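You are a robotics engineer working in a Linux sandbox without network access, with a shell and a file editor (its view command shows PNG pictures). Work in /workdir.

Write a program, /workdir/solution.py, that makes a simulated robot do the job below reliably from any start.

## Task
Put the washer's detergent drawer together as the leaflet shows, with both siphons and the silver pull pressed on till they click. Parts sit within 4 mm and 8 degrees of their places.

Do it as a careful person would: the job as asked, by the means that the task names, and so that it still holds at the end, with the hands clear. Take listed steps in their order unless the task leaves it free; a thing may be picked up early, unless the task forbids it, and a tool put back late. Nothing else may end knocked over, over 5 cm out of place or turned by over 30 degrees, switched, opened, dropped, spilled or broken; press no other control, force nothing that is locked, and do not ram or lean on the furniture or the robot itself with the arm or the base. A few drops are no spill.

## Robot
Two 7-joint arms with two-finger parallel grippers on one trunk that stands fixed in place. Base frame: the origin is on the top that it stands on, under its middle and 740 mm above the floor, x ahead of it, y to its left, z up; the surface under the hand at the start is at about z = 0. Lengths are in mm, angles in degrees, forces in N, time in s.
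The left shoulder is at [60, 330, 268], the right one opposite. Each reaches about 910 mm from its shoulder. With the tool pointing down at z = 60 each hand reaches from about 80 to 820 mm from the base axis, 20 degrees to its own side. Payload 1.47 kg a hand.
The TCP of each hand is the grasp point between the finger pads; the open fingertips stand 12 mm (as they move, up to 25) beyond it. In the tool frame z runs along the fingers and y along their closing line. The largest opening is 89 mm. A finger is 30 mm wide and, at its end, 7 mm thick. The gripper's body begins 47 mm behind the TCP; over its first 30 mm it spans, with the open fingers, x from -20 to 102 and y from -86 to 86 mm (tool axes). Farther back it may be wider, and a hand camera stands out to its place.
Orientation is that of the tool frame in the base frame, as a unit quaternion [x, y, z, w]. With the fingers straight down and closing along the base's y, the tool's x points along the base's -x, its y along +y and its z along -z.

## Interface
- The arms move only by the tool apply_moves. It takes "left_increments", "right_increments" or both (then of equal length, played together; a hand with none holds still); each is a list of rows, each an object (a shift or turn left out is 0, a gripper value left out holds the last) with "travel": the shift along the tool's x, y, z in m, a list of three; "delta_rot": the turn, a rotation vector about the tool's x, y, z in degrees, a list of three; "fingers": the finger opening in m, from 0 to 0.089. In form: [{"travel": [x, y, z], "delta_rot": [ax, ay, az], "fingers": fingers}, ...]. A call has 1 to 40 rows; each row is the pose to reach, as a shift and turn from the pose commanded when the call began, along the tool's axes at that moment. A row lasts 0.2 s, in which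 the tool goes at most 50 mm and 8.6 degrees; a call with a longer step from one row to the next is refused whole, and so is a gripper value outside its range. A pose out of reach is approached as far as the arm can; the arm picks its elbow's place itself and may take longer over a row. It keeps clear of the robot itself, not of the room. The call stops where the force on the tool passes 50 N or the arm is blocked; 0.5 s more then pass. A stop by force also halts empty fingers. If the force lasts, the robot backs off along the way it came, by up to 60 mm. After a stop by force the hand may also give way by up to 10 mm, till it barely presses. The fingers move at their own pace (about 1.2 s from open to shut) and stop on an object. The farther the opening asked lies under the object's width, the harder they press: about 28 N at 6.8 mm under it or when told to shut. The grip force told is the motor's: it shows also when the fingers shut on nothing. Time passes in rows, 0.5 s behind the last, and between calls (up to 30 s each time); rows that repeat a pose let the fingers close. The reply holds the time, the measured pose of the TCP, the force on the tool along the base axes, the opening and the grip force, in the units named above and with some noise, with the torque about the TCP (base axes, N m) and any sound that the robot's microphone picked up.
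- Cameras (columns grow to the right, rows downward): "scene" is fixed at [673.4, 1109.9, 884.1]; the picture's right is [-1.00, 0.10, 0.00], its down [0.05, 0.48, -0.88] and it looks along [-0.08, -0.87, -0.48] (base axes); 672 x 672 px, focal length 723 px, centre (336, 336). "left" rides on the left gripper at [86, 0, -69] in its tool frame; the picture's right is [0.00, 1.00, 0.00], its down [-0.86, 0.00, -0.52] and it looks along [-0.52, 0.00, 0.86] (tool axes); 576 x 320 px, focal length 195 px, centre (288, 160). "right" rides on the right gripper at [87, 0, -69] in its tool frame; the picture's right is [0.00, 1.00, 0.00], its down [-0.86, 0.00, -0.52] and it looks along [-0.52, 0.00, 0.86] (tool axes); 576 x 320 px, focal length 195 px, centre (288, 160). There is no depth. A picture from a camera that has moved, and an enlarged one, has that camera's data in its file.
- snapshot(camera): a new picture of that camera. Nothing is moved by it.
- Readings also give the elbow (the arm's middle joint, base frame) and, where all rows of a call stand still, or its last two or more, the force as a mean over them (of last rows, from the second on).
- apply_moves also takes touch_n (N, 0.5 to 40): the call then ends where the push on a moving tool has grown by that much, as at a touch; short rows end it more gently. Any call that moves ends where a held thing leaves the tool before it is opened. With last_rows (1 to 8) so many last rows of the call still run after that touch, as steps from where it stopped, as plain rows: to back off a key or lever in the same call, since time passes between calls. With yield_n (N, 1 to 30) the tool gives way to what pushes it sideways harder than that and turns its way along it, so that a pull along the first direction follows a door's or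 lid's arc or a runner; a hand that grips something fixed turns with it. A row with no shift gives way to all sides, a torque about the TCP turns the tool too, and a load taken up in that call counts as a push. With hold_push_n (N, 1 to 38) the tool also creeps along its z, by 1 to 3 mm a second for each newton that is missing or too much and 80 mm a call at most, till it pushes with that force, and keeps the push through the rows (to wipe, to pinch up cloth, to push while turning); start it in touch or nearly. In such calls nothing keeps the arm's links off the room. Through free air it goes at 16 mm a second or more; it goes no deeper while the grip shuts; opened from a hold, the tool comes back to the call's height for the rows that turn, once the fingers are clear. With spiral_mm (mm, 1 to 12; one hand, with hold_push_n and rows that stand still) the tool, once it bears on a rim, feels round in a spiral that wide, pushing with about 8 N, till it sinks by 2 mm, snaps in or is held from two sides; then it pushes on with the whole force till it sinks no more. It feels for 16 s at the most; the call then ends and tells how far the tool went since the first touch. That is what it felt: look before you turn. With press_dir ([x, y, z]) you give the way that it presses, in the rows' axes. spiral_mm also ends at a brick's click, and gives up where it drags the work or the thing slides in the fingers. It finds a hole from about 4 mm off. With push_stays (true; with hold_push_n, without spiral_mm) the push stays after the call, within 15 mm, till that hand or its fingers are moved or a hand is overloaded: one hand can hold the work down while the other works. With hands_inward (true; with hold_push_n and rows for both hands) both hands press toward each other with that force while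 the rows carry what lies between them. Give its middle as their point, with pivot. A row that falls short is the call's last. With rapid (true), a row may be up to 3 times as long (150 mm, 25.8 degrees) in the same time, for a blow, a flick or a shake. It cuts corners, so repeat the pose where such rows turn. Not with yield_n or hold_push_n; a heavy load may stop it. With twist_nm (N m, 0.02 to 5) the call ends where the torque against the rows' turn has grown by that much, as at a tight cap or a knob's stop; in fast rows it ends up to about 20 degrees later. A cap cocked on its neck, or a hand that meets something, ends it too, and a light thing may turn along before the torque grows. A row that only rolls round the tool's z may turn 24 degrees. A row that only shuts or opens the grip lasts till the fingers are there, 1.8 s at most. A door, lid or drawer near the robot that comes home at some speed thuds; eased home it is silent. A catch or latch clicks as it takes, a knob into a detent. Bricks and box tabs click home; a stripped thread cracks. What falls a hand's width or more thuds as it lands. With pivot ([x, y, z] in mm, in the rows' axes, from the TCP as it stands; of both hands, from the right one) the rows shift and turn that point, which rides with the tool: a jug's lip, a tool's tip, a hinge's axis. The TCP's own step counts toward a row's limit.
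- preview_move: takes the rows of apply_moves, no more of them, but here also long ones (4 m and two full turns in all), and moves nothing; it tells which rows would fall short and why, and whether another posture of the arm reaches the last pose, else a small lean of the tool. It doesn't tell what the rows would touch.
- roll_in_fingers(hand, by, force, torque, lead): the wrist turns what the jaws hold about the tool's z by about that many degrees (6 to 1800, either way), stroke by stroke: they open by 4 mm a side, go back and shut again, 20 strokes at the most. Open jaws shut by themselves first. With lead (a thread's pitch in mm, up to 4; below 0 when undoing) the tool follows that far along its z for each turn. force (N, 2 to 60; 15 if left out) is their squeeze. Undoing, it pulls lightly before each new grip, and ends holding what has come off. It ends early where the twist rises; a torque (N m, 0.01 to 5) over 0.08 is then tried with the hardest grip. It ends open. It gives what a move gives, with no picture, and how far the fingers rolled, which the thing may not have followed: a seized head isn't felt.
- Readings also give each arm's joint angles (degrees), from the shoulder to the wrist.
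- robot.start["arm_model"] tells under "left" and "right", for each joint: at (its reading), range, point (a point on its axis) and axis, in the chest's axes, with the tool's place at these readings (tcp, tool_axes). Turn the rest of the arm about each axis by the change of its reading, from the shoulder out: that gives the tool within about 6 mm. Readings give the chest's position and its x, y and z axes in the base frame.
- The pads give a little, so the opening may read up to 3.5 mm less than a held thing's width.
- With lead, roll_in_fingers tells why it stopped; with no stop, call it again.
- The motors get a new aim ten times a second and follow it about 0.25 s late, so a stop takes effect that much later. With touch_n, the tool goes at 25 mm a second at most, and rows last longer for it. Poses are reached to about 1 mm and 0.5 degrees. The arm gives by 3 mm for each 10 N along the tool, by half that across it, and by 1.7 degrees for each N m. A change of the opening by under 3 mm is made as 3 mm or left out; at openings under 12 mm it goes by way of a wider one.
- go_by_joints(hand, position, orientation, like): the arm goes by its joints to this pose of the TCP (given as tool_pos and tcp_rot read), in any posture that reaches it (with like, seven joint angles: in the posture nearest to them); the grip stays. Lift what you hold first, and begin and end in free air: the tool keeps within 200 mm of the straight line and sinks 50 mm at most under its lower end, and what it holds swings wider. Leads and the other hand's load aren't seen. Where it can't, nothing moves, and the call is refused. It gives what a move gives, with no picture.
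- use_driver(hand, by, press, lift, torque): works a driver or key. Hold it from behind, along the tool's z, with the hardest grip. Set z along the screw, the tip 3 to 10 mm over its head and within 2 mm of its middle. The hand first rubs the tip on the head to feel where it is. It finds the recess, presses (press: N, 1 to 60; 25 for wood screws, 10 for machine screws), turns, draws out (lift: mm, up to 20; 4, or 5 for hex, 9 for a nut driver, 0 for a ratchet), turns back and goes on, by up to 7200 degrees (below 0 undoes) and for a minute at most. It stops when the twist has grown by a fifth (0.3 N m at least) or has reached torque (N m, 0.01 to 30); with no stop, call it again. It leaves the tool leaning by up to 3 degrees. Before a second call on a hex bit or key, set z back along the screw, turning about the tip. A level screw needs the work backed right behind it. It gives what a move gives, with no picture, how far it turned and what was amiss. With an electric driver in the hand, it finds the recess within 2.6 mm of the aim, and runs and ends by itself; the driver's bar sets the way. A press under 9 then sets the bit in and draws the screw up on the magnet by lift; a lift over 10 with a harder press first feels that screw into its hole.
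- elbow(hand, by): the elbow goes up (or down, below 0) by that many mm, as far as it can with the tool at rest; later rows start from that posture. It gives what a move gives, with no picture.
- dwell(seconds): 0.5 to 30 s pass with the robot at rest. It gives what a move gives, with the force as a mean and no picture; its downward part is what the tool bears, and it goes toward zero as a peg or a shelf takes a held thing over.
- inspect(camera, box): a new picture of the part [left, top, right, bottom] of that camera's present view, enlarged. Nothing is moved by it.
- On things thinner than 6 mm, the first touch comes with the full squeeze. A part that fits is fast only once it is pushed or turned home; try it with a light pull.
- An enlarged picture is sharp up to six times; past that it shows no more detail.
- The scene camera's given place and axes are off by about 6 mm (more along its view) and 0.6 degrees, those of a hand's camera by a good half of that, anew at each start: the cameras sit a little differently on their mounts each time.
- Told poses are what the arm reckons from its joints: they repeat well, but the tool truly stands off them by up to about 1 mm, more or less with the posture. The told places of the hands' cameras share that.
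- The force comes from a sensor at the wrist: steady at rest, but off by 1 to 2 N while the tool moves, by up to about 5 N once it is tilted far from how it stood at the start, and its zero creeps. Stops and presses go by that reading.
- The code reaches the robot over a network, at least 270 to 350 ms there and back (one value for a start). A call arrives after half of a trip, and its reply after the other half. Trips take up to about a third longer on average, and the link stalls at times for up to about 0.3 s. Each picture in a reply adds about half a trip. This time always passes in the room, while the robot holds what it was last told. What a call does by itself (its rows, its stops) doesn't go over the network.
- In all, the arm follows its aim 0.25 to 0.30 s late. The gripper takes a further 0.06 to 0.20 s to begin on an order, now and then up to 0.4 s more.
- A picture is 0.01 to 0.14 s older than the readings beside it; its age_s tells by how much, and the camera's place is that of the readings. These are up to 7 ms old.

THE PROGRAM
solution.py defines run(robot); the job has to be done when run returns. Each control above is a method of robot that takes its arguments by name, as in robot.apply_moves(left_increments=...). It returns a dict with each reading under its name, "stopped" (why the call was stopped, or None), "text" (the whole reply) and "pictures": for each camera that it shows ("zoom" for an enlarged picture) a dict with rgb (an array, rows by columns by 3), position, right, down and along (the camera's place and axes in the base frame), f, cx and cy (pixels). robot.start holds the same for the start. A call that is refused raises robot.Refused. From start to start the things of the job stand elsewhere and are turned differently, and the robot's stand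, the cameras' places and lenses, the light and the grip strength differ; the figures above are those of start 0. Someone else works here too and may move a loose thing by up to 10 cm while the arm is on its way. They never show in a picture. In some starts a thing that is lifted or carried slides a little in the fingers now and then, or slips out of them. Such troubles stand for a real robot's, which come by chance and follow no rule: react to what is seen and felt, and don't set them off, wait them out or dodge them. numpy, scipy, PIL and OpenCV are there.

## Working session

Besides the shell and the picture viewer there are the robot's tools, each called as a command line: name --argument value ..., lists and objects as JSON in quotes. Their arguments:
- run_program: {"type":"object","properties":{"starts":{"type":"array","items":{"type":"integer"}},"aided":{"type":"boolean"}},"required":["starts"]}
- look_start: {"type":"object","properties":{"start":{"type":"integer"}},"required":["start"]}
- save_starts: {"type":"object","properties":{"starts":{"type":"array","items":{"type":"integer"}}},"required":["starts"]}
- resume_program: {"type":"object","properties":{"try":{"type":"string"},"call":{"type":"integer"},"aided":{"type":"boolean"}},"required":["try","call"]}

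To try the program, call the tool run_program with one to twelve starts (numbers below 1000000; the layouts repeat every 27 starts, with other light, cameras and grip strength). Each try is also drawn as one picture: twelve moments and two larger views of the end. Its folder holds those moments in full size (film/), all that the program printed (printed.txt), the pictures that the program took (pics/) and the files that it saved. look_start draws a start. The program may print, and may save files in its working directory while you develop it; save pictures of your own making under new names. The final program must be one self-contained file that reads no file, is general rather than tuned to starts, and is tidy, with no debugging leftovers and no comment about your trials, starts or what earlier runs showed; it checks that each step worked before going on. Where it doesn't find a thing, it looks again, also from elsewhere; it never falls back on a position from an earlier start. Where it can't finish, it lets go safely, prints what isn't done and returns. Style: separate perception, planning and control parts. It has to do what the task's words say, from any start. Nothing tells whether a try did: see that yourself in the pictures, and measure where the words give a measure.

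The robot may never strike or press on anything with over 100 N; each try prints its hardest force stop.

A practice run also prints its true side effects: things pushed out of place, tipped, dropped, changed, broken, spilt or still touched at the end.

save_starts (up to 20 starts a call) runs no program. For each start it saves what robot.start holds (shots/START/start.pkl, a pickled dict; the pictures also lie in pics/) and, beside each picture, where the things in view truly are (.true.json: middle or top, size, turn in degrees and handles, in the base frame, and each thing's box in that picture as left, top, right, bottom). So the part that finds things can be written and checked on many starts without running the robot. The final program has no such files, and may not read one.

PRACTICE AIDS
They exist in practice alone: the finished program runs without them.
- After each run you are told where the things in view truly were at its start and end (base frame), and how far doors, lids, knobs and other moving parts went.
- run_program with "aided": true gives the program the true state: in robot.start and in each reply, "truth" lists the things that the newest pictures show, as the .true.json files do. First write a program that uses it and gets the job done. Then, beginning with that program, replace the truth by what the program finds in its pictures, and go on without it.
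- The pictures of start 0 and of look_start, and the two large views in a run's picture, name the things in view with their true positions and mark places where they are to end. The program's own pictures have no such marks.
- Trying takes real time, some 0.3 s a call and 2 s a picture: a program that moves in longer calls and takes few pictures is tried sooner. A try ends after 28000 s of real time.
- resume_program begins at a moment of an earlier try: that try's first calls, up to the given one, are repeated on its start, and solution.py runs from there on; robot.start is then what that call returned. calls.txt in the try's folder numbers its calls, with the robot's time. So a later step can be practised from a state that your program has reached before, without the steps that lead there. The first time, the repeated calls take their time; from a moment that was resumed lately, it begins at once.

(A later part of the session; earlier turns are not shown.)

View /workdir/pics/m1.png

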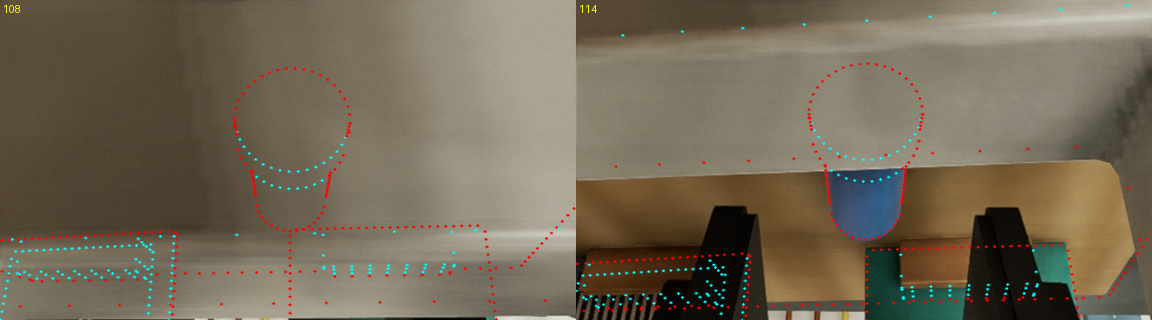

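```bash
cd /workdir && cat src/vision.py
```

```text
# ======================================================================================================================
# Perception
# ======================================================================================================================
FAINT_EDGE = 0.04
# How far a guessed pose may be off, in shifts and turns: of a camera's mount, of a part, of a thing flat on the table.
MOUNT_PLAY = (5, 5, 5, 0.5, 0.5, 0.5)
LOOSE = (8, 8, 8, 12, 12, 12)
FLAT = (8, 8, 0.01, 0.01, 0.01, 5)
# Hue, its spread, and the saturations at which a colour begins and is full.
HUES = {"pink": (20, 20, 0.08, 0.2), "purple": (68, 18, 0.1, 0.25), "blue": (138, 22, 0.15, 0.3),
        "teal": (190, 16, 0.15, 0.3), "green": (232, 16, 0.15, 0.35), "yellow": (277, 9, 0.25, 0.5),
        "orange": (298, 12, 0.45, 0.75), "wood": (300, 20, 0.08, 0.18)}
COLOURLESS = {"white", "silver", "dark"}


def _ramp(value, zero, one):
    return np.clip((value - zero) / (one - zero), 0, 1)


class View:
    """A picture from a hand's camera, whose told place is corrected by that hand's `mount`."""

    def __init__(self, picture, hand):
        self.hand, self.tool, self.other_arm = hand, hand.tool, []
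        self.gripper = Thing("gripper", gripper_shape(round(hand.width)), "dark", pose=hand.tool)
        self.loads = [replace(hand.part)] if hand.part else []
        if other := hand.other:
            self.loads.append(Thing("other hand", hand_shape(round(other.width)), "dark", pose=other.tool))
            self.other_arm = [Box(*np.add.outer(ball, (-55, 55))) for ball in other.arm.forward(other.joints)[1][:9]]
        self.f, self.centre = picture["f"], np.array([picture["cx"], picture["cy"]]) - 0.5
        axes = np.array([picture["right"], picture["down"], picture["along"]]).T
        self.told = pose(picture["position"], Rotation.from_matrix(axes).as_matrix())
        self.rgb, self.size = picture["rgb"], np.array(picture["rgb"].shape[1::-1])
        self._masked_with = self._clear = None

    @property
    def camera(self):
        return self.told @ self.hand.mount

    def project(self, points):
        q = apply(inverse(self.camera), points)
        return self.centre + self.f * q[..., :2] / np.maximum(q[..., 2:], 8)

    def depth(self, points):
        return apply(inverse(self.camera), points)[..., 2]

    def grain(self, point):
        """The size of a pixel at this point."""
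        return max(self.depth(point), 40) / self.f

    def silhouette(self, solids, at, margin):
        mask = np.zeros(self.size[::-1], np.uint8)
        for solid in solids:
            points = apply(at, solid.skin(400.0))
            if self.depth(points).min() < 8:
                points = apply(at, solid.skin(15.0))
                points = points[self.depth(points) > 8]
            if not len(points):
                continue
            hull = cv2.convexHull(np.clip(self.project(points), -9000, 9000).round().astype(np.int32))
            cv2.fillConvexPoly(mask, hull, 1)
            cv2.polylines(mask, [hull], True, 1, 1 + 2 * int(margin))
        return mask > 0

    def drawing(self, thing):
        """Where the thing's edges run in the picture."""
        mask = np.zeros(self.size[::-1], np.uint8)
        points, tangents, *_ = thing.shape.visible_edges(apply(inverse(thing.pose), self.camera[:3, 3]))
        ends = self.project(apply(thing.pose, points[:, None] + 0.6 * thing.shape.step * np.stack([tangents, -tangents], 1)))
        return cv2.polylines(mask, np.clip(ends, -9000, 9000).round().astype(np.int32), False, 1, 1 + int(self.f / 150)) > 0

    @property
    def clear(self):
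        """Where neither the gripper nor the other arm covers the picture."""
        if self._masked_with is not self.hand.mount:
            covered = self.silhouette(self.gripper.shape.solids, self.tool, 2 + self.f / 100)
            covered |= self.silhouette(self.other_arm, np.eye(4), 0)
            self._masked_with, self._clear = self.hand.mount, ~covered
        return self._clear

    def tones(self):
        return np.log(cv2.GaussianBlur(self.rgb.astype(np.float32), (0, 0), 0.8) + 20)

    def chroma(self):
        """Red and blue against green."""
        return self.tones[..., ::2] - self.tones[..., 1:2]

    def likeness(self, colour):
        """How well each pixel has a colour, from 0 to 1."""
        red, blue = cv2.split(self.chroma() - self.hand.white)
        saturation, hue = cv2.cartToPolar(red, blue, angleInDegrees=True)
        if colour in HUES:
            middle, spread, faint, full = HUES[colour]
            return _ramp(np.abs((hue - middle + 180) % 360 - 180), 1.5 * spread, spread) * _ramp(saturation, faint, full)
        light = self.tones[..., 1] - np.percentile(self.tones[::4, ::4, 1], 60)
        if colour == "dark":
            return _ramp(light, 0.35, -0.1) * _ramp(saturation, 0.45, 0.2)
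        return _ramp(saturation, 0.28, 0.14) * _ramp(light, -0.6, 0.3)

    def grain_lines(self):
        """Each pixel's edge as a vector of twice its angle, so that clutter cancels out in a blur."""
        gx, gy = (cv2.Sobel(self.tones, cv2.CV_32F, *order, scale=1 / 8) for order in ((1, 0), (0, 1)))
        xx, yy, xy = (cv2.transform(a * b, np.ones((1, 3))) for a, b in ((gx, gx), (gy, gy), (gx, gy)))
        return np.dstack([xx - yy, 2 * xy]) / (xx + yy + (2 * FAINT_EDGE) ** 2)[..., None]

    def shows(self, points):
        """Which points lie in the picture and clear of the gripper; at the fingers they may be in front of it."""
        pixels, local = self.project(points), apply(inverse(self.tool), points)
        x, y = np.clip(pixels.round(), 0, self.size - 1).astype(int).T
        clear = self.clear[y, x]
        doubtful = ~clear & (np.abs(local) < (70, 100, 75)).all(axis=1)
        if doubtful.any():
            eye = apply(inverse(self.tool), self.camera[:3, 3])
            clear[doubtful] = ~self.gripper.shape.pierced(eye, local[doubtful] + 1.5 * (X + Z))
            clear[doubtful] &= ~self.gripper.shape.pierced(eye, local[doubtful] - 1.5 * (X + Z))
        return clear & ((pixels > 2) & (pixels < self.size - 3)).all(axis=1)


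def _sample(image, pixels):
    return cv2.remap(image, pixels.astype(np.float32), None, cv2.INTER_LINEAR, borderMode=cv2.BORDER_REPLICATE)


@dataclass
class Match:
    """Points on a thing's edges, the picture's normals to them, and how far off and how plain the picture's edges are."""
    view: View
    points: np.ndarray
    normals: np.ndarray
    offsets: np.ndarray
    strengths: np.ndarray
    outline: np.ndarray


def match_edges(view, shape, at, reach, others):
    """Looks for the picture's edges within about `reach` mm of those that the shape would show at this pose."""
    eye = view.camera[:3, 3]
    points, tangents, outward, outline, index = shape.visible_edges(apply(inverse(at), eye))
    keep = view.shows(apply(at, points))
    for other in (*others, *view.loads):
        if keep.any() and other.shape is not shape:
            local = inverse(other.pose)
            keep[keep] = ~other.shape.pierced(apply(local, eye), apply(local @ at, points[keep]))
    if not keep.any():
        return None
    points, tangents, outward = apply(at, points[keep]), tangents[keep] @ at[:3, :3].T, outward[keep] @ at[:3, :3].T
    pixels = view.project(points)
    along = unit(view.project(points + 0.1 * tangents) - pixels)
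    normals = along[:, ::-1] * (1, -1)
    normals *= np.sign(((view.project(points + 0.1 * outward) - pixels) * normals).sum(1))[:, None]
    sigma = max(reach / view.grain(points.mean(axis=0)), 1.0)
    steps = np.arange(-int(2.5 * sigma + 3), int(2.5 * sigma + 3) + 1)
    lines = pixels[:, None] + steps[:, None] * normals[:, None]
    profiles = sum(_sample(view.tones, lines + k * along[:, None]) for k in (-2.5, 0, 2.5)) / 3
    change, steps = (profiles[:, 2:] - profiles[:, :-2]) / 2, steps[1:-1]
    slope = np.linalg.norm(change, axis=2)
    if shape.pale:
        faces = shape.edges[index[keep], 6:12].reshape(-1, 2, 3) @ at[:3, :3].T
        brighter = ((view.project(points - 0.1 * faces.sum(axis=1) * (1, 1, 0)) - pixels) * normals).sum(1)
        slope *= change.sum(axis=2) * (brighter * (faces[..., 2].max(axis=1) > 0.95))[:, None] >= 0
    peaks = np.zeros_like(slope)
    peaks[:, 1:-1] = slope[:, 1:-1] * ((slope[:, 1:-1] >= slope[:, 2:]) & (slope[:, 1:-1] > slope[:, :-2]))
    plain = peaks ** 2 / (peaks ** 2 + FAINT_EDGE ** 2)
    best = np.clip((np.sqrt(plain * peaks / (peaks + 0.2)) * np.exp(-0.5 * (steps / sigma) ** 2)).argmax(axis=1), 1, len(steps) - 2)
    rows = np.arange(len(best))
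    a, b, c = (slope[rows, best + k] for k in (-1, 0, 1))
    offsets = steps[best] + np.clip(0.5 * (a - c) / np.minimum(a - 2 * b + c, -1e-6), -1, 1)
    return Match(view, points, normals, offsets, plain[rows, best], outline[keep])


def _jacobians(match, pivot):
    """How the edge points move along their normals (in pixels) with a twist of the thing, and of the camera."""
    camera = match.view.camera
    q = apply(inverse(camera), match.points)
    n = match.normals
    g = np.c_[n, -(n * q[:, :2]).sum(1) / q[:, 2]] * match.view.f / q[:, 2:]
    world = g @ camera[:3, :3].T
    return np.c_[world, np.radians(cross(match.points - pivot, world))], -np.c_[g, np.radians(cross(q, g))]


def _solve(jacobian, offsets, weights, noise, stiffness, pull):
    """The step that best explains the offsets, with little heed to those far off, against a Gaussian prior."""
    step = np.zeros(len(pull))
    for _ in range(5):
        heed = weights / (1 + ((offsets - jacobian @ step) / noise) ** 2) ** 2 / noise ** 2
        step = np.linalg.solve(jacobian.T @ (jacobian * heed[:, None]) + stiffness,
                               jacobian.T @ (heed * offsets) + stiffness @ pull)
    return step


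def fit(shape, guess, views, play, reaches, others=(), axes=np.eye(3), hands=(), trust=np.inf):
    """Moves a shape from a guessed pose onto the pictures' edges, and corrects the mounts of `hands` along with it.

    `play` tells how far the guess may be off, in shifts and turns along `axes`. A picture counts as no more than
    `trust` separate measurements.
    """
    at, centre = guess, pose(shape.middle)
    frame = np.kron(np.eye(2), axes)
    stiffness = np.diag(np.r_[np.zeros(6), np.tile(1 / np.array(MOUNT_PLAY) ** 2, len(hands))])
    stiffness[:6, :6] = frame @ np.diag(1 / np.array(play, float) ** 2) @ frame.T
    for reach in reaches:
        matches = [m for m in (match_edges(view, shape, at, reach, others) for view in views) if m]
        if not matches:
            break
        pivot, rows, noise = apply(at, shape.middle), [], []
        for m in matches:
            by_thing, by_camera = _jacobians(m, pivot)
            rows.append(np.hstack([by_thing] + [by_camera * (hand is m.view.hand) for hand in hands]))
            noise.append(np.full(len(by_thing), np.hypot(0.8 * reach / m.view.grain(pivot), 0.7)))
        pull = np.concatenate([twist_between(at @ centre, guess @ centre)]
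                              + [twist_between(np.eye(4), inverse(hand.mount)) for hand in hands])
        weights = np.concatenate([m.strengths * min(0.3, trust / (m.strengths.sum() + 1)) for m in matches])
        step = _solve(np.vstack(rows), np.concatenate([m.offsets for m in matches]), weights, np.concatenate(noise),
                      stiffness, pull)
        at = nudged(at @ centre, step[:6]) @ inverse(centre)
        for hand, twist in zip(hands, step[6:].reshape(-1, 6)):
            hand.mount = hand.mount @ nudged(np.eye(4), twist)
    return at


def support(shape, at, views, others=(), reach=0.5):
    """The share of the shape's edges in view that the pictures bear out, and how many samples were in view."""
    hits, weights = 0.0, 0.0
    for view in views:
        m = match_edges(view, shape, at, reach, others)
        if m:
            sigma = np.hypot(reach / view.grain(m.points.mean(axis=0)), 0.6)
            weight = np.where(m.outline, 1.0, 0.5)
            hits += (weight * m.strengths * np.exp(-0.5 * (m.offsets / sigma) ** 2)).sum()
            weights += weight.sum()
    return hits / (weights + 5), weights


class Probe:
    """Scores many poses of a thing at once, by blurred maps of the pictures' edges and of the thing's colour."""

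    def __init__(self, thing, views, others):
        self.thing, self.views, self.maps = thing, views, {}
        shape = thing.shape
        seen = np.zeros(len(shape.edges))
        for rest, (a, b) in itertools.product(thing.rests, ((0, 0.1), (1, 0.3), (-1, -0.3), (0.3, -1), (-0.3, 1))):
            seen[shape.visible_edges(shape.middle + 900 * rest.T @ (0.7 * a, 0.7 * b, 1))[4]] += 1
        rng = np.random.default_rng(0)
        e = shape.edges[np.argsort(rng.random(len(seen)) ** (1 / (seen + 1e-6)))[-int(70 + shape.radius):]]
        tangents, n1, n2, self.sides = e[:, 3:6], e[:, 6:9], e[:, 9:12], e[:, 13].astype(np.float32)
        points = e[:, :3] + 0.7 * e[:, 12:13] * (n1 + n2) * (self.sides == 0)[:, None]
        bulge = ((shape.skin @ unit(n1 + n2).T).max(axis=0) - (points * unit(n1 + n2)).sum(1))
        self.on_hull = ((bulge < 4) | (self.sides != 0)).astype(np.float32)
        self.limbs = (e[:, 12] * self.sides).astype(np.float32)
        self.points = np.c_[points, np.ones(len(e))].T.astype(np.float32)
        self.lines = np.c_[cross(points, tangents), tangents].T.astype(np.float32)
        self.faces = [np.c_[n, -(n * points).sum(1)].T.astype(np.float32) for n in (n1, n2, cross(n1 + n2, tangents))]
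        body = shape.skin[rng.choice(len(shape.skin), 24)]
        self.body = np.c_[shape.middle + 0.9 * (body - shape.middle), np.ones(24)].T.astype(np.float32)
        self.layers = [self._layers(view, others) for view in views]

    def _layers(self, view, others):
        """Maps of the edges and the colour that no known thing accounts for, and of where the thing could show."""
        free, edges, colour = view.clear.copy(), view.grain_lines(), view.likeness(self.thing.colour)
        for other in (*others, *view.loads):
            if other.name == "leaflet" or other in view.loads or other.colour == self.thing.colour == "wood":
                free &= ~view.silhouette(other.shape.solids, other.pose, 1)
            elif other.colour == self.thing.colour or {other.colour, self.thing.colour} <= COLOURLESS:
                colour *= ~view.silhouette(other.shape.solids, other.pose, 1)
            if other.colour != "wood":
                edges *= ~view.drawing(other)[..., None]
        return np.dstack([edges, colour, np.ones(free.shape, np.float32)]) * free[..., None]

    def _blurred(self, k, sigma):
        """Edge vectors with the colour's gradient; colour with openness; and the maps' shrinkage."""
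        sigma = 1.3 ** round(np.log(max(sigma, 1.0)) / np.log(1.3))
        if (k, sigma) not in self.maps:
            shrink = 2 ** int(np.clip(np.log2(sigma / 1.5), 0, 4))
            small = cv2.resize(self.layers[k], None, fx=1 / shrink, fy=1 / shrink, interpolation=cv2.INTER_AREA)
            small = cv2.GaussianBlur(small, (0, 0), sigma / shrink)
            lines = small[..., :2] * max(1.0, 0.7 * sigma)
            lines /= np.maximum(np.linalg.norm(lines, axis=2, keepdims=True), 1)
            colour = small[..., 2] / np.maximum(small[..., 3], 0.05)
            slope = [-2.5 * sigma / shrink * g * small[..., 3] for g in np.gradient(colour)[::-1]]
            self.maps[k, sigma] = np.dstack([lines] + slope).astype(np.float32), small[..., 2:].copy(), shrink
        return self.maps[k, sigma]

    def _pixels(self, view, q, shrink):
        scale = view.f / shrink / np.maximum(q[:, 2], 30)
        cx, cy = ((view.centre + 0.5) / shrink - 0.5).tolist()
        return q[:, 0] * scale + cx, q[:, 1] * scale + cy, scale

    def _view_sums(self, k, poses, blur):
        view = self.views[k]
        local = (inverse(view.camera) @ poses)[:, :3].astype(np.float32)
        rot, shift = local[..., :3], local[..., 3]
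        lines, colours, shrink = self._blurred(k, blur * view.f / max(np.median(shift[:, 2]), 60))
        x, y, scale = self._pixels(view, (local.reshape(-1, 4) @ self.points).reshape(len(poses), 3, -1), shrink)
        skew = cross(shift[:, None], rot.transpose(0, 2, 1)).transpose(0, 2, 1)
        nx, ny = (np.c_[rot[:, i], skew[:, i]] @ self.lines for i in (0, 1))
        norm = 1 / (np.hypot(nx, ny) + 1e-3)
        nx, ny = nx * norm, ny * norm
        eye = np.c_[-np.einsum("nij,ni->nj", rot, shift), np.ones(len(poses), np.float32)]
        f1, f2, outward = (eye @ face for face in self.faces)
        limb = self.sides != 0
        x, y = x + nx * self.limbs * scale, y + ny * self.limbs * scale
        found = cv2.remap(lines, x, y, cv2.INTER_LINEAR)
        free = cv2.remap(colours, x, y, cv2.INTER_LINEAR)[..., 1]
        shown, rim = limb | (f1 > 0) | (f2 > 0), (limb | (f1 * f2 < 0)) * self.on_hull
        agree = (found[..., 0] * (nx * nx - ny * ny) + found[..., 1] * 2 * nx * ny) * shown
        contrast = (found[..., 2] * nx + found[..., 3] * ny) * np.where(limb, self.sides, np.sign(outward)) * rim
        x, y, _ = self._pixels(view, (local.reshape(-1, 4) @ self.body).reshape(len(poses), 3, -1), shrink)
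        fill = cv2.remap(colours, x, y, cv2.INTER_LINEAR)
        return np.array([[a.mean(axis=1) for a in sums] for sums in (
            (agree, contrast, fill[..., 0]), (free * shown + 0.07, free * rim + 0.03, fill[..., 1] + 0.1))])

    def scores(self, poses, blur):
        sums = np.zeros((2, 3, len(poses)))
        middles = poses[:, :3, :3] @ self.thing.shape.middle + poses[:, :3, 3]
        for k, view in enumerate(self.views):
            beyond = (np.abs(view.project(middles) - view.size / 2) - view.size / 2).max(axis=1)
            shown = np.flatnonzero(beyond < 0.5 * self.thing.shape.radius * view.f / 300)
            for rows in np.array_split(shown, len(shown) // 1500 + 1) if len(shown) else ():
                sums[..., rows] += self._view_sums(k, poses[rows], blur)
        heed = (0.8, 0.1, 0.1) if self.thing.colour in ("silver", "dark") else (0.45, 0.3, 0.25)
        doubt = np.array([[0.3], [0.12], [0.5]]) * max(1, len(self.views) / 5)
        sunk = np.maximum(-3 - (poses[:, 2].astype(np.float32) @ self.points).min(axis=1), 0)
        return heed @ (sums[0] / (sums[1] + doubt)) - sunk / 80

    def tint(self, at):
        """How much of the thing's colour shows where the upper half of it would be."""
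        points = apply(at, self.body[:3].T)
        points = points[points[:, 2] >= np.median(points[:, 2])]
        sums = sum(_sample(layers, view.project(points)[None])[0, view.shows(points), 2:].sum(axis=0)
                   for view, layers in zip(self.views, self.layers))
        return sums[0] / (sums[1] + 1)

    def interest(self, points):
        """How much of the thing's colour, with edges to it, shows around each point."""
        total, seen = np.zeros(len(points)), np.full(len(points), 0.5)
        for view, layers in zip(self.views, self.layers):
            near = cv2.dilate(layers[..., 2].copy(), np.ones((3, 3), np.uint8))
            marks = np.dstack([np.hypot(layers[..., 0], layers[..., 1]) * near, layers[..., 3]])
            pixels = view.project(points)
            inside = view.shows(points)
            if inside.any():
                size = 3 + int(1.6 * self.thing.shape.radius / view.grain(points[inside].mean(axis=0)))
                x, y = pixels[inside].astype(int).T
                marks = cv2.blur(marks, (size, size))[y, x]
                total[inside] += marks[:, 0]
                seen[inside] += marks[:, 1]
        return total / seen

    def climb(self, poses, blur, freedoms):
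        """One step uphill for each pose, in those of its shifts and turns that are free."""
        middle, rows = self.thing.shape.middle, np.arange(len(poses))
        stride = 0.6 * blur * np.repeat([1, np.degrees(1.4 / self.thing.shape.radius)], 3)

        def moved(steps):
            twists = steps * stride
            out = np.repeat(poses[:, None], steps.shape[1], axis=1)
            spins = Rotation.from_rotvec(twists[..., 3:].reshape(-1, 3), degrees=True).as_matrix()
            out[..., :3, :3] = spins.reshape(len(poses), -1, 3, 3) @ out[..., :3, :3]
            out[..., :3, 3] += twists[..., :3] + (poses[:, None, :3, :3] - out[..., :3, :3]) @ middle
            return out, self.scores(out.reshape(-1, 4, 4), blur).reshape(len(poses), -1)

        axes = np.eye(6)[list(freedoms)]
        near, near_scores = moved(np.tile(np.vstack([axes, -axes]), (len(poses), 1, 1)))
        uphill = unit((near_scores[:, :len(axes)] - near_scores[:, len(axes):]) @ axes)
        far, far_scores = moved(uphill[:, None] * np.array([0, 0.5, 1.2, 2.2])[:, None])
        scores = np.c_[near_scores, far_scores]
        best = scores.argmax(axis=1)
        return np.concatenate([near, far], axis=1)[rows, best], scores[rows, best]


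def _distinct(thing, poses, scores, apart, count):
    """The best poses that differ from each other in place or turn."""
    order = np.argsort(-scores)[:4000]
    poses, kept = poses[order], []
    middles = poses[:, :3, :3] @ thing.shape.middle + poses[:, :3, 3]
    while len(poses) and len(kept) < count:
        kept.append(poses[0])
        axis, roll = poses[:, :3, 2] @ poses[0, :3, 2], poses[:, :3, 0] @ poses[0, :3, 0]
        roll = roll if thing.twins == 1 else np.abs(roll) if thing.twins == 2 else axis
        other = (np.linalg.norm(middles - middles[0], axis=1) > apart) | (np.minimum(axis, roll) < 0.92)
        poses, middles = poses[other], middles[other]
    return np.array(kept)


def _laid(thing, at, floors):
    """The pose eased into the nearest way of lying, on each of the floors."""
    rot = thing.eased(at)
    level = pose(apply(at, thing.shape.middle) - rot @ thing.shape.middle, rot)
    lowest = apply(level, thing.shape.skin)[:, 2].min()
    return [shifted(level, (floor - lowest) * Z) for floor in floors if abs(floor - lowest) < 7]


def _off_support(points, known):
    """How deep the points reach into the table or a board, or how far they float from everything, beyond a small error."""
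    floor = np.zeros(len(points))
    for board in (t for t in known if t.colour == "wood"):
        floor[(np.abs(apply(inverse(board.pose), points)[:, :2]) < board.shape.high[:2] - 4).all(axis=1)] = BOARD_TOP
    height = (points[:, 2] - floor).min()
    if height < 4:
        return max(-height - 2.5, 0)
    return max(min([height] + [t.shape.distance(apply(inverse(t.pose), points)).min() for t in known]) - 4, 0)


def _candidates(probe, cells, ways, blur, freedoms, count):
    """The poses that the probe rates best, starting from each way of lying on each cell."""
    thing, shape, starts = probe.thing, probe.thing.shape, []
    for way in ways:
        sweep = 360 / thing.twins if abs(way[2, 2]) > 0.99 else 360
        lift = ((shape.middle - shape.skin) @ way[2]).max()
        for yaw in np.arange(0, sweep, np.degrees(1.4 * blur / shape.radius)):
            poses = np.tile(pose(rot=turn(Z, yaw) @ way), (len(cells), 1, 1))
            poses[:, :3, 3] = cells + lift * Z - poses[0, :3, :3] @ shape.middle
            starts.append(poses)
    starts = np.concatenate(starts)
    poses = _distinct(thing, starts, probe.scores(starts, blur), 2.2 * blur, 24 + 2 * count)
    for shrink, spare in ((1, 4), (0.7, 2.2), (0.5, 1), (0.35, 0.4), (0.22, 0)):
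        for _ in range(3):
            poses, scores = probe.climb(poses, shrink * blur, freedoms)
        poses = _distinct(thing, poses, scores + 0.7 * probe.scores(poses, blur), blur, int(count + max(count, 8) * spare))
    return list(poses)


def search(thing, views, centres, radius, known, floors=(5,), hints=()):
    """The pose of a thing within `radius` of one of the `centres` that the pictures bear out best, and its support."""
    shape, loose = thing.shape, isinstance(thing, Part)
    carried, probe = loose and bool(thing.tried), Probe(thing, views, known)
    blur = float(np.clip(shape.radius / 7, 4, 14))
    centres = np.atleast_2d(centres)[:, :2]
    spans = [np.arange(along.min() - radius, along.max() + radius + 1, 1.4 * blur) for along in centres.T]
    cells = np.stack(np.meshgrid(*spans, floors), -1).reshape(-1, 3)
    cells = cells[np.linalg.norm(cells[:, None, :2] - centres, axis=2).min(axis=1) <= radius]
    cells[:, 0] = np.maximum(cells[:, 0], 100)  # in front of the robot
    interest = probe.interest(cells + shape.middle[2] * Z)
    order = np.argsort(-interest)
    ends = [min(most, (interest >= share * interest.max()).sum()) for share, most in ((0.4, 2500), (0.2, 5000))]
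    cells, faint = cells[order[:ends[0]]], cells[order[ends[0]:ends[1]]]
    poses = _candidates(probe, cells, thing.rests, blur, range(6) if loose else (0, 1, 5), 10 if loose else 5)
    if thing.colour == "silver" and len(faint):  # a mirror may show dark
        poses += _candidates(probe, faint, thing.rests, blur, range(6), 10)
    if carried and radius < 50:  # it may have fallen: each way of lying, and of leaning on something, gets its chance
        for rest in thing.rests:
            poses += _candidates(probe, cells, [rest], blur, (0, 1, 2, 5), 3)
            poses += _candidates(probe, cells, [turn(axis, 30) @ rest for axis in (X, -X, Y, -Y)], blur, range(6), 2)

    def tried(guess, reaches):
        at = fit(shape, guess, views, LOOSE if loose else FLAT, reaches, known)
        share, count = support(shape, at, views, known)
        rank = (share + probe.scores(at[None], 1.5)[0]) * (count + 1) ** 0.1
        if not loose:
            return rank, at, share
        # Most parts stand upright, few lean on something, and one that is in its seat shows less of itself.
        resting = angle(at[2, :3], thing.eased(at)[2]) < 5
        likely = 0.12 * (at[2, 2] > 0.98) + 0.08 * resting + 0.35 * (carried and thing.engaged(at))
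        doubt = _off_support(apply(at, shape.skin), known) / 20 + (thing.colour in HUES) * max(0.4 - probe.tint(at), 0)
        return rank + likely - doubt, at, share - doubt

    if not loose:
        hints = [pose(at[:3, 3] * (1, 1, 0), turn(Z, yaw_of(at))) for at in hints]
    if carried:
        hints = [*hints, *(thing.base.pose @ pose(thing.seat + k * thing.lead_in / 4 * Z) for k in range(3))]
    results = sorted((tried(guess, (2, 1.4, 1, 0.7, 0.5)) for guess in [*poses, *hints]), key=lambda r: -r[0])
    if loose:
        best = results[0][1]
        beside = [shifted(best, side * axis * shape.radius / 13) for side in SIDES for axis in best[:3, :3].T]
        results += [tried(guess, (2, 1.4, 1, 0.7, 0.5)) for guess in beside]
        results += [tried(guess, (1, 0.7, 0.5, 0.4)) for r in results[:3] for guess in _laid(thing, r[1], (0, BOARD_TOP))]
    DEBUG[:] = sorted(results, key=lambda r: -r[0])  # dev
    return max(results, key=lambda r: r[0])[1:]
DEBUG = []  # dev
```

```bash
cd /workdir && cat src/scene.py off.py v1.py; python v1.py 022_start51 161,162,174,175; cp pics/m.png pics/m1.png
```

```text
class Scene:
    """What is known of where the things are."""

    def __init__(self):
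        self.shell, (self.leaflet, *self.boards), self.parts = drawer()

    def known(self, *but):
        """The things that have been found and aren't in a hand."""
        things = self.leaflet, *self.boards, self.shell, *(part for part in self.parts if not part.held)
        return [thing for thing in things if thing.pose is not None and thing not in but]

    def put(self, thing, at):
        """Notes a thing's pose; what is fitted to it goes along, and so does what lies on a board that was moved."""
        moved = thing in self.boards and thing.pose is not None and gap(thing.pose, at)[0] > 15
        for part in (part for part in self.known() if part in self.parts):
            local = moved and apply(inverse(thing.pose), part.middle)
            if (part.fitted and part.base is thing) or (moved and (np.abs(local) < thing.shape.high)[:2].all()):
                self.put(part, at @ inverse(thing.pose) @ part.pose)
        thing.pose = at


def refit(shape, guess, view, play, others, axes=np.eye(3), reach=2):
    """A pose that is known to within `reach` as one more picture corrects it, and its support."""
    reaches = [r for r in (6, 6, 4, 3, 2, 2, 1.4, 1, 0.7, 0.5, 0.4) if r <= reach]
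    at = fit(shape, guess, [view], play, reaches, others, axes, trust=30)
    return at, support(shape, at, [view], others, 0.4)[0]


def fit_held(part, view, hold, others):
    """How the part sits in the fingers, where it can have sunk or, if that doesn't fit, slid and swung; with its support."""
    tool = view.tool
    pads, guess, down = tool @ pose((0, 0, fingertip(10) - 6)), tool @ inverse(hold), -unit(tool[2, :3] * (1, 0, 1))
    sinkings = [(pose(by * down), (1, 1, 1, 0.7, 1.2, 0.7), by / 150) for by in (0, 3, 6, 9)]
    slidings = [(pose((x, 0, z), turn(Y, swing)), (3, 1, 3, 0.7, 5, 0.7), 0.12 + np.linalg.norm([x, z, swing / 2]) / 200)
                for x, z, swing in itertools.product((0, -4, 4, -9, 9), (0, -4, 4, 9), (0, -10, 10))]
    results = []
    for changes in (sinkings, slidings):
        for change, play, doubt in changes:
            at, share = refit(part.shape, pads @ change @ inverse(pads) @ guess, view, play, others, tool[:3, :3])
            results.append((share - doubt, inverse(at) @ tool, share))
        _, hold, share = max(results, key=lambda result: result[0])
        if share > 0.55:
            break
    return hold, share


def _in_sight(view, points, others):
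    seen = view.shows(points)
    for other in others:
        seen &= ~other.shape.pierced(apply(inverse(other.pose), view.camera[:3, 3]), apply(inverse(other.pose), points))
    return seen


def _ribs(flap, at, view, others):
    """How plainly three ribs show near a flap's top."""
    heights, face = np.arange(42.5, 51.5, 0.25), 2.2 * np.sign(apply(inverse(at), view.camera[:3, 3])[1])
    points = apply(at, [(x, face, z) for z in heights for x in range(-9, 10, 3)])
    tones = _sample(view.tones, view.project(points).reshape(len(heights), -1, 2)).mean(axis=(1, 2))
    waves = (np.gradient(tones) * np.exp(2j * np.pi * heights / 3)).reshape(3, -1).sum(axis=1)
    return 12 * max((waves * np.exp(-1j * np.angle(waves.sum()))).real.min(), 0) * _in_sight(view, points, others).all()


def _rim(cup, at, view, others):
    """How much brighter than its inside the cup's rim shows, beyond what the rounded edges of its bottom do."""
    around = turn(Z, np.arange(0, 360, 10)[:, None]) @ X
    square = around / np.abs(around).max(axis=1, keepdims=True)
    rim, inside = (apply(at, square * (29 - inset, 23.5 - inset, 0) + cup.high[2] * Z) for inset in (0, 4))
    seen = _in_sight(view, rim, others) & (unit(view.camera[:3, 3] - rim) @ at[:3, 2] > 0.3)
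    rim, inside = _sample(view.tones, view.project(np.stack([rim, inside]))).mean(axis=2)
    return 5 * ((rim - inside - 0.22) * seen).mean()


def _hooks(panel, at, view, others):
    """How many more of the panel's edges the picture bears out than it would by chance."""
    share, count = support(panel, at, [view], others)
    return (share - 0.3) * count / 15


def right_way_round(part, at, views, others):
    """Of the poses that share a part's outline, the one that shows its mark best; and whether that is beyond doubt."""
    plainness, pivot, axis, spins = {"ribs": (_ribs, part.shape.middle, Y, [180]), "hooks": (_hooks, -7 * Y, Z, [180]),
                                     "rim": (_rim, part.shape.middle, X, [90, 180, 270])}[part.mark]
    guesses = [at @ pose(pivot, turn(axis, spin)) @ pose(-pivot) for spin in spins]
    ways = [at] + [fit(part.shape, guess, views, LOOSE, (1, 0.7, 0.5), others) for guess in guesses]
    scores = np.array([sum(plainness(part.shape, way, view, others) for view in views) + 0.3 * way[2, 2] for way in ways])
    log("mark", part.name, scores)  # dev
    return ways[scores.argmax()], (scores > scores.max() - 1).sum() == 1
import pickle,sys,os,time,glob
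import numpy as np
np.set_printoptions(precision=2,suppress=True,linewidth=220)
for f in 'geom parts vision scene kin room grasp hand look job'.split():
    if os.path.exists(f'src/{f}.py'): exec(compile(open(f'src/{f}.py').read(),f'src/{f}.py','exec'))
class FakeRobot:
    def __init__(s,n): s.start=pickle.load(open(f'shots/{n}/start.pkl','rb'))
from PIL import Image, ImageDraw
from mont import mont
class FH:
    def __init__(s,n): s.name=n; s.mount=np.eye(4); s.white=np.float32([0.02,-0.07]); s.part=None; s.other=None
def load(run):
    log,truth=pickle.load(open(f'runs/{run}/log.pkl','rb')); H={n:FH(n) for n in ('left','right')}; V=[]
    for z in log:
        h=H[z['hand']]; h.tool,h.width=z['tool'],z['width']; z['rgb']=cv2.imdecode(z['png'],1)
        v=View(z,h); v.tag=z['tag']; v.truth=z.get('truth'); V.append(v)
    return H,V,truth
TN={'shell':'detergent drawer shell','leaflet':'detergent drawer leaflet','front panel':'drawer front panel','silver pull':'silver drawer pull'}
def tn(t): return TN.get(t.name,t.name)
def overlay(v,items,scale=1,mask=True):
    im=v.rgb.copy()
    if mask: im[~v.clear]=im[~v.clear]//2+np.uint8([0,0,100])
    im=cv2.resize(im,None,fx=scale,fy=scale,interpolation=cv2.INTER_CUBIC)
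    for shape,T in items:
        if T is None: continue
        P,t,o,outl,idx=shape.visible_edges(apply(inverse(T),v.camera[:3,3]))
        for u,ol in zip((v.project(apply(T,P))+.5)*scale-.5,outl):
            if abs(u).max()<5000: cv2.circle(im,tuple(int(x) for x in np.round(u*16)),12,(255,0,0) if ol else (0,255,255),-1,cv2.LINE_AA,4)
    return Image.fromarray(im)

def err(t,at,T):
    c=apply(at,t.shape.middle); tr=T[tn(t)]
    tilt=np.degrees(np.arccos(np.clip(at[2,2],-1,1)))
    dy=(yaw_of(at)-tr['yaw']+180/t.twins)%(360/t.twins)-180/t.twins
    return f"d={np.linalg.norm(c-tr['centre']):5.1f} dz={c[2]-tr['centre'][2]:4.1f} tilt {tilt:4.0f}/{tr['tilt']:3.0f} dyaw {dy:5.1f}"
def whiten(H,V,shell):
    for h in H.values():
        h.white=np.median(np.vstack([v.chroma()[v.silhouette(shell.shape.solids,shell.pose,0)&v.clear] for v in V if v.hand is h and v.tag.startswith('shell')]),axis=0)

def log(*a): print(*a)
def truth(*a): return ''
def load2(run):
    """views of a dev run, each with its own frozen hand"""
    L,T=pickle.load(open(f'runs/{run}/log.pkl','rb')); V=[]
    for z in L:
        h=FH(z['hand']); h.tool,h.width,h.mount,h.white=z['tool'],z['width'],z['mount'],z['white']; z['rgb']=cv2.imdecode(z['png'],1)
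        if z['rgb'] is None or z['rgb'].ndim<3: V.append(None); continue
        v=View(z,h); v.truth=z['truth']; v.poses=z['poses']; v.call=z['call']; V.append(v)
    return V
def scene_at(v):
    sc=Scene()
    for t in (sc.leaflet,*sc.boards,sc.shell,*sc.parts): t.pose=v.poses.get(t.name)
    return sc
def show(V,ids,cols=3,size=500,out='pics/m.png',only=None):
    ims=[]
    for i in ids:
        sc=scene_at(V[i]); ims.append(overlay(V[i],[(t.shape,t.pose) for t in sc.known() if only is None or any(o in t.name for o in only)],mask=False))
    mont(ims,out,cols,size,ids)
exec(open('off.py').read())
V=load2(sys.argv[1]); ids=[int(a) for a in sys.argv[2].split(',')]
if len(sys.argv)>3 and sys.argv[3]=='raw': mont([Image.fromarray(V[i].rgb) for i in ids],'pics/m.png',min(3,len(ids)) if len(ids)!=4 else 2,576,ids)
else: show(V,ids,min(3,len(ids)) if len(ids)!=4 else 2,576,only=sys.argv[3].split(',') if len(sys.argv)>3 else None)
```

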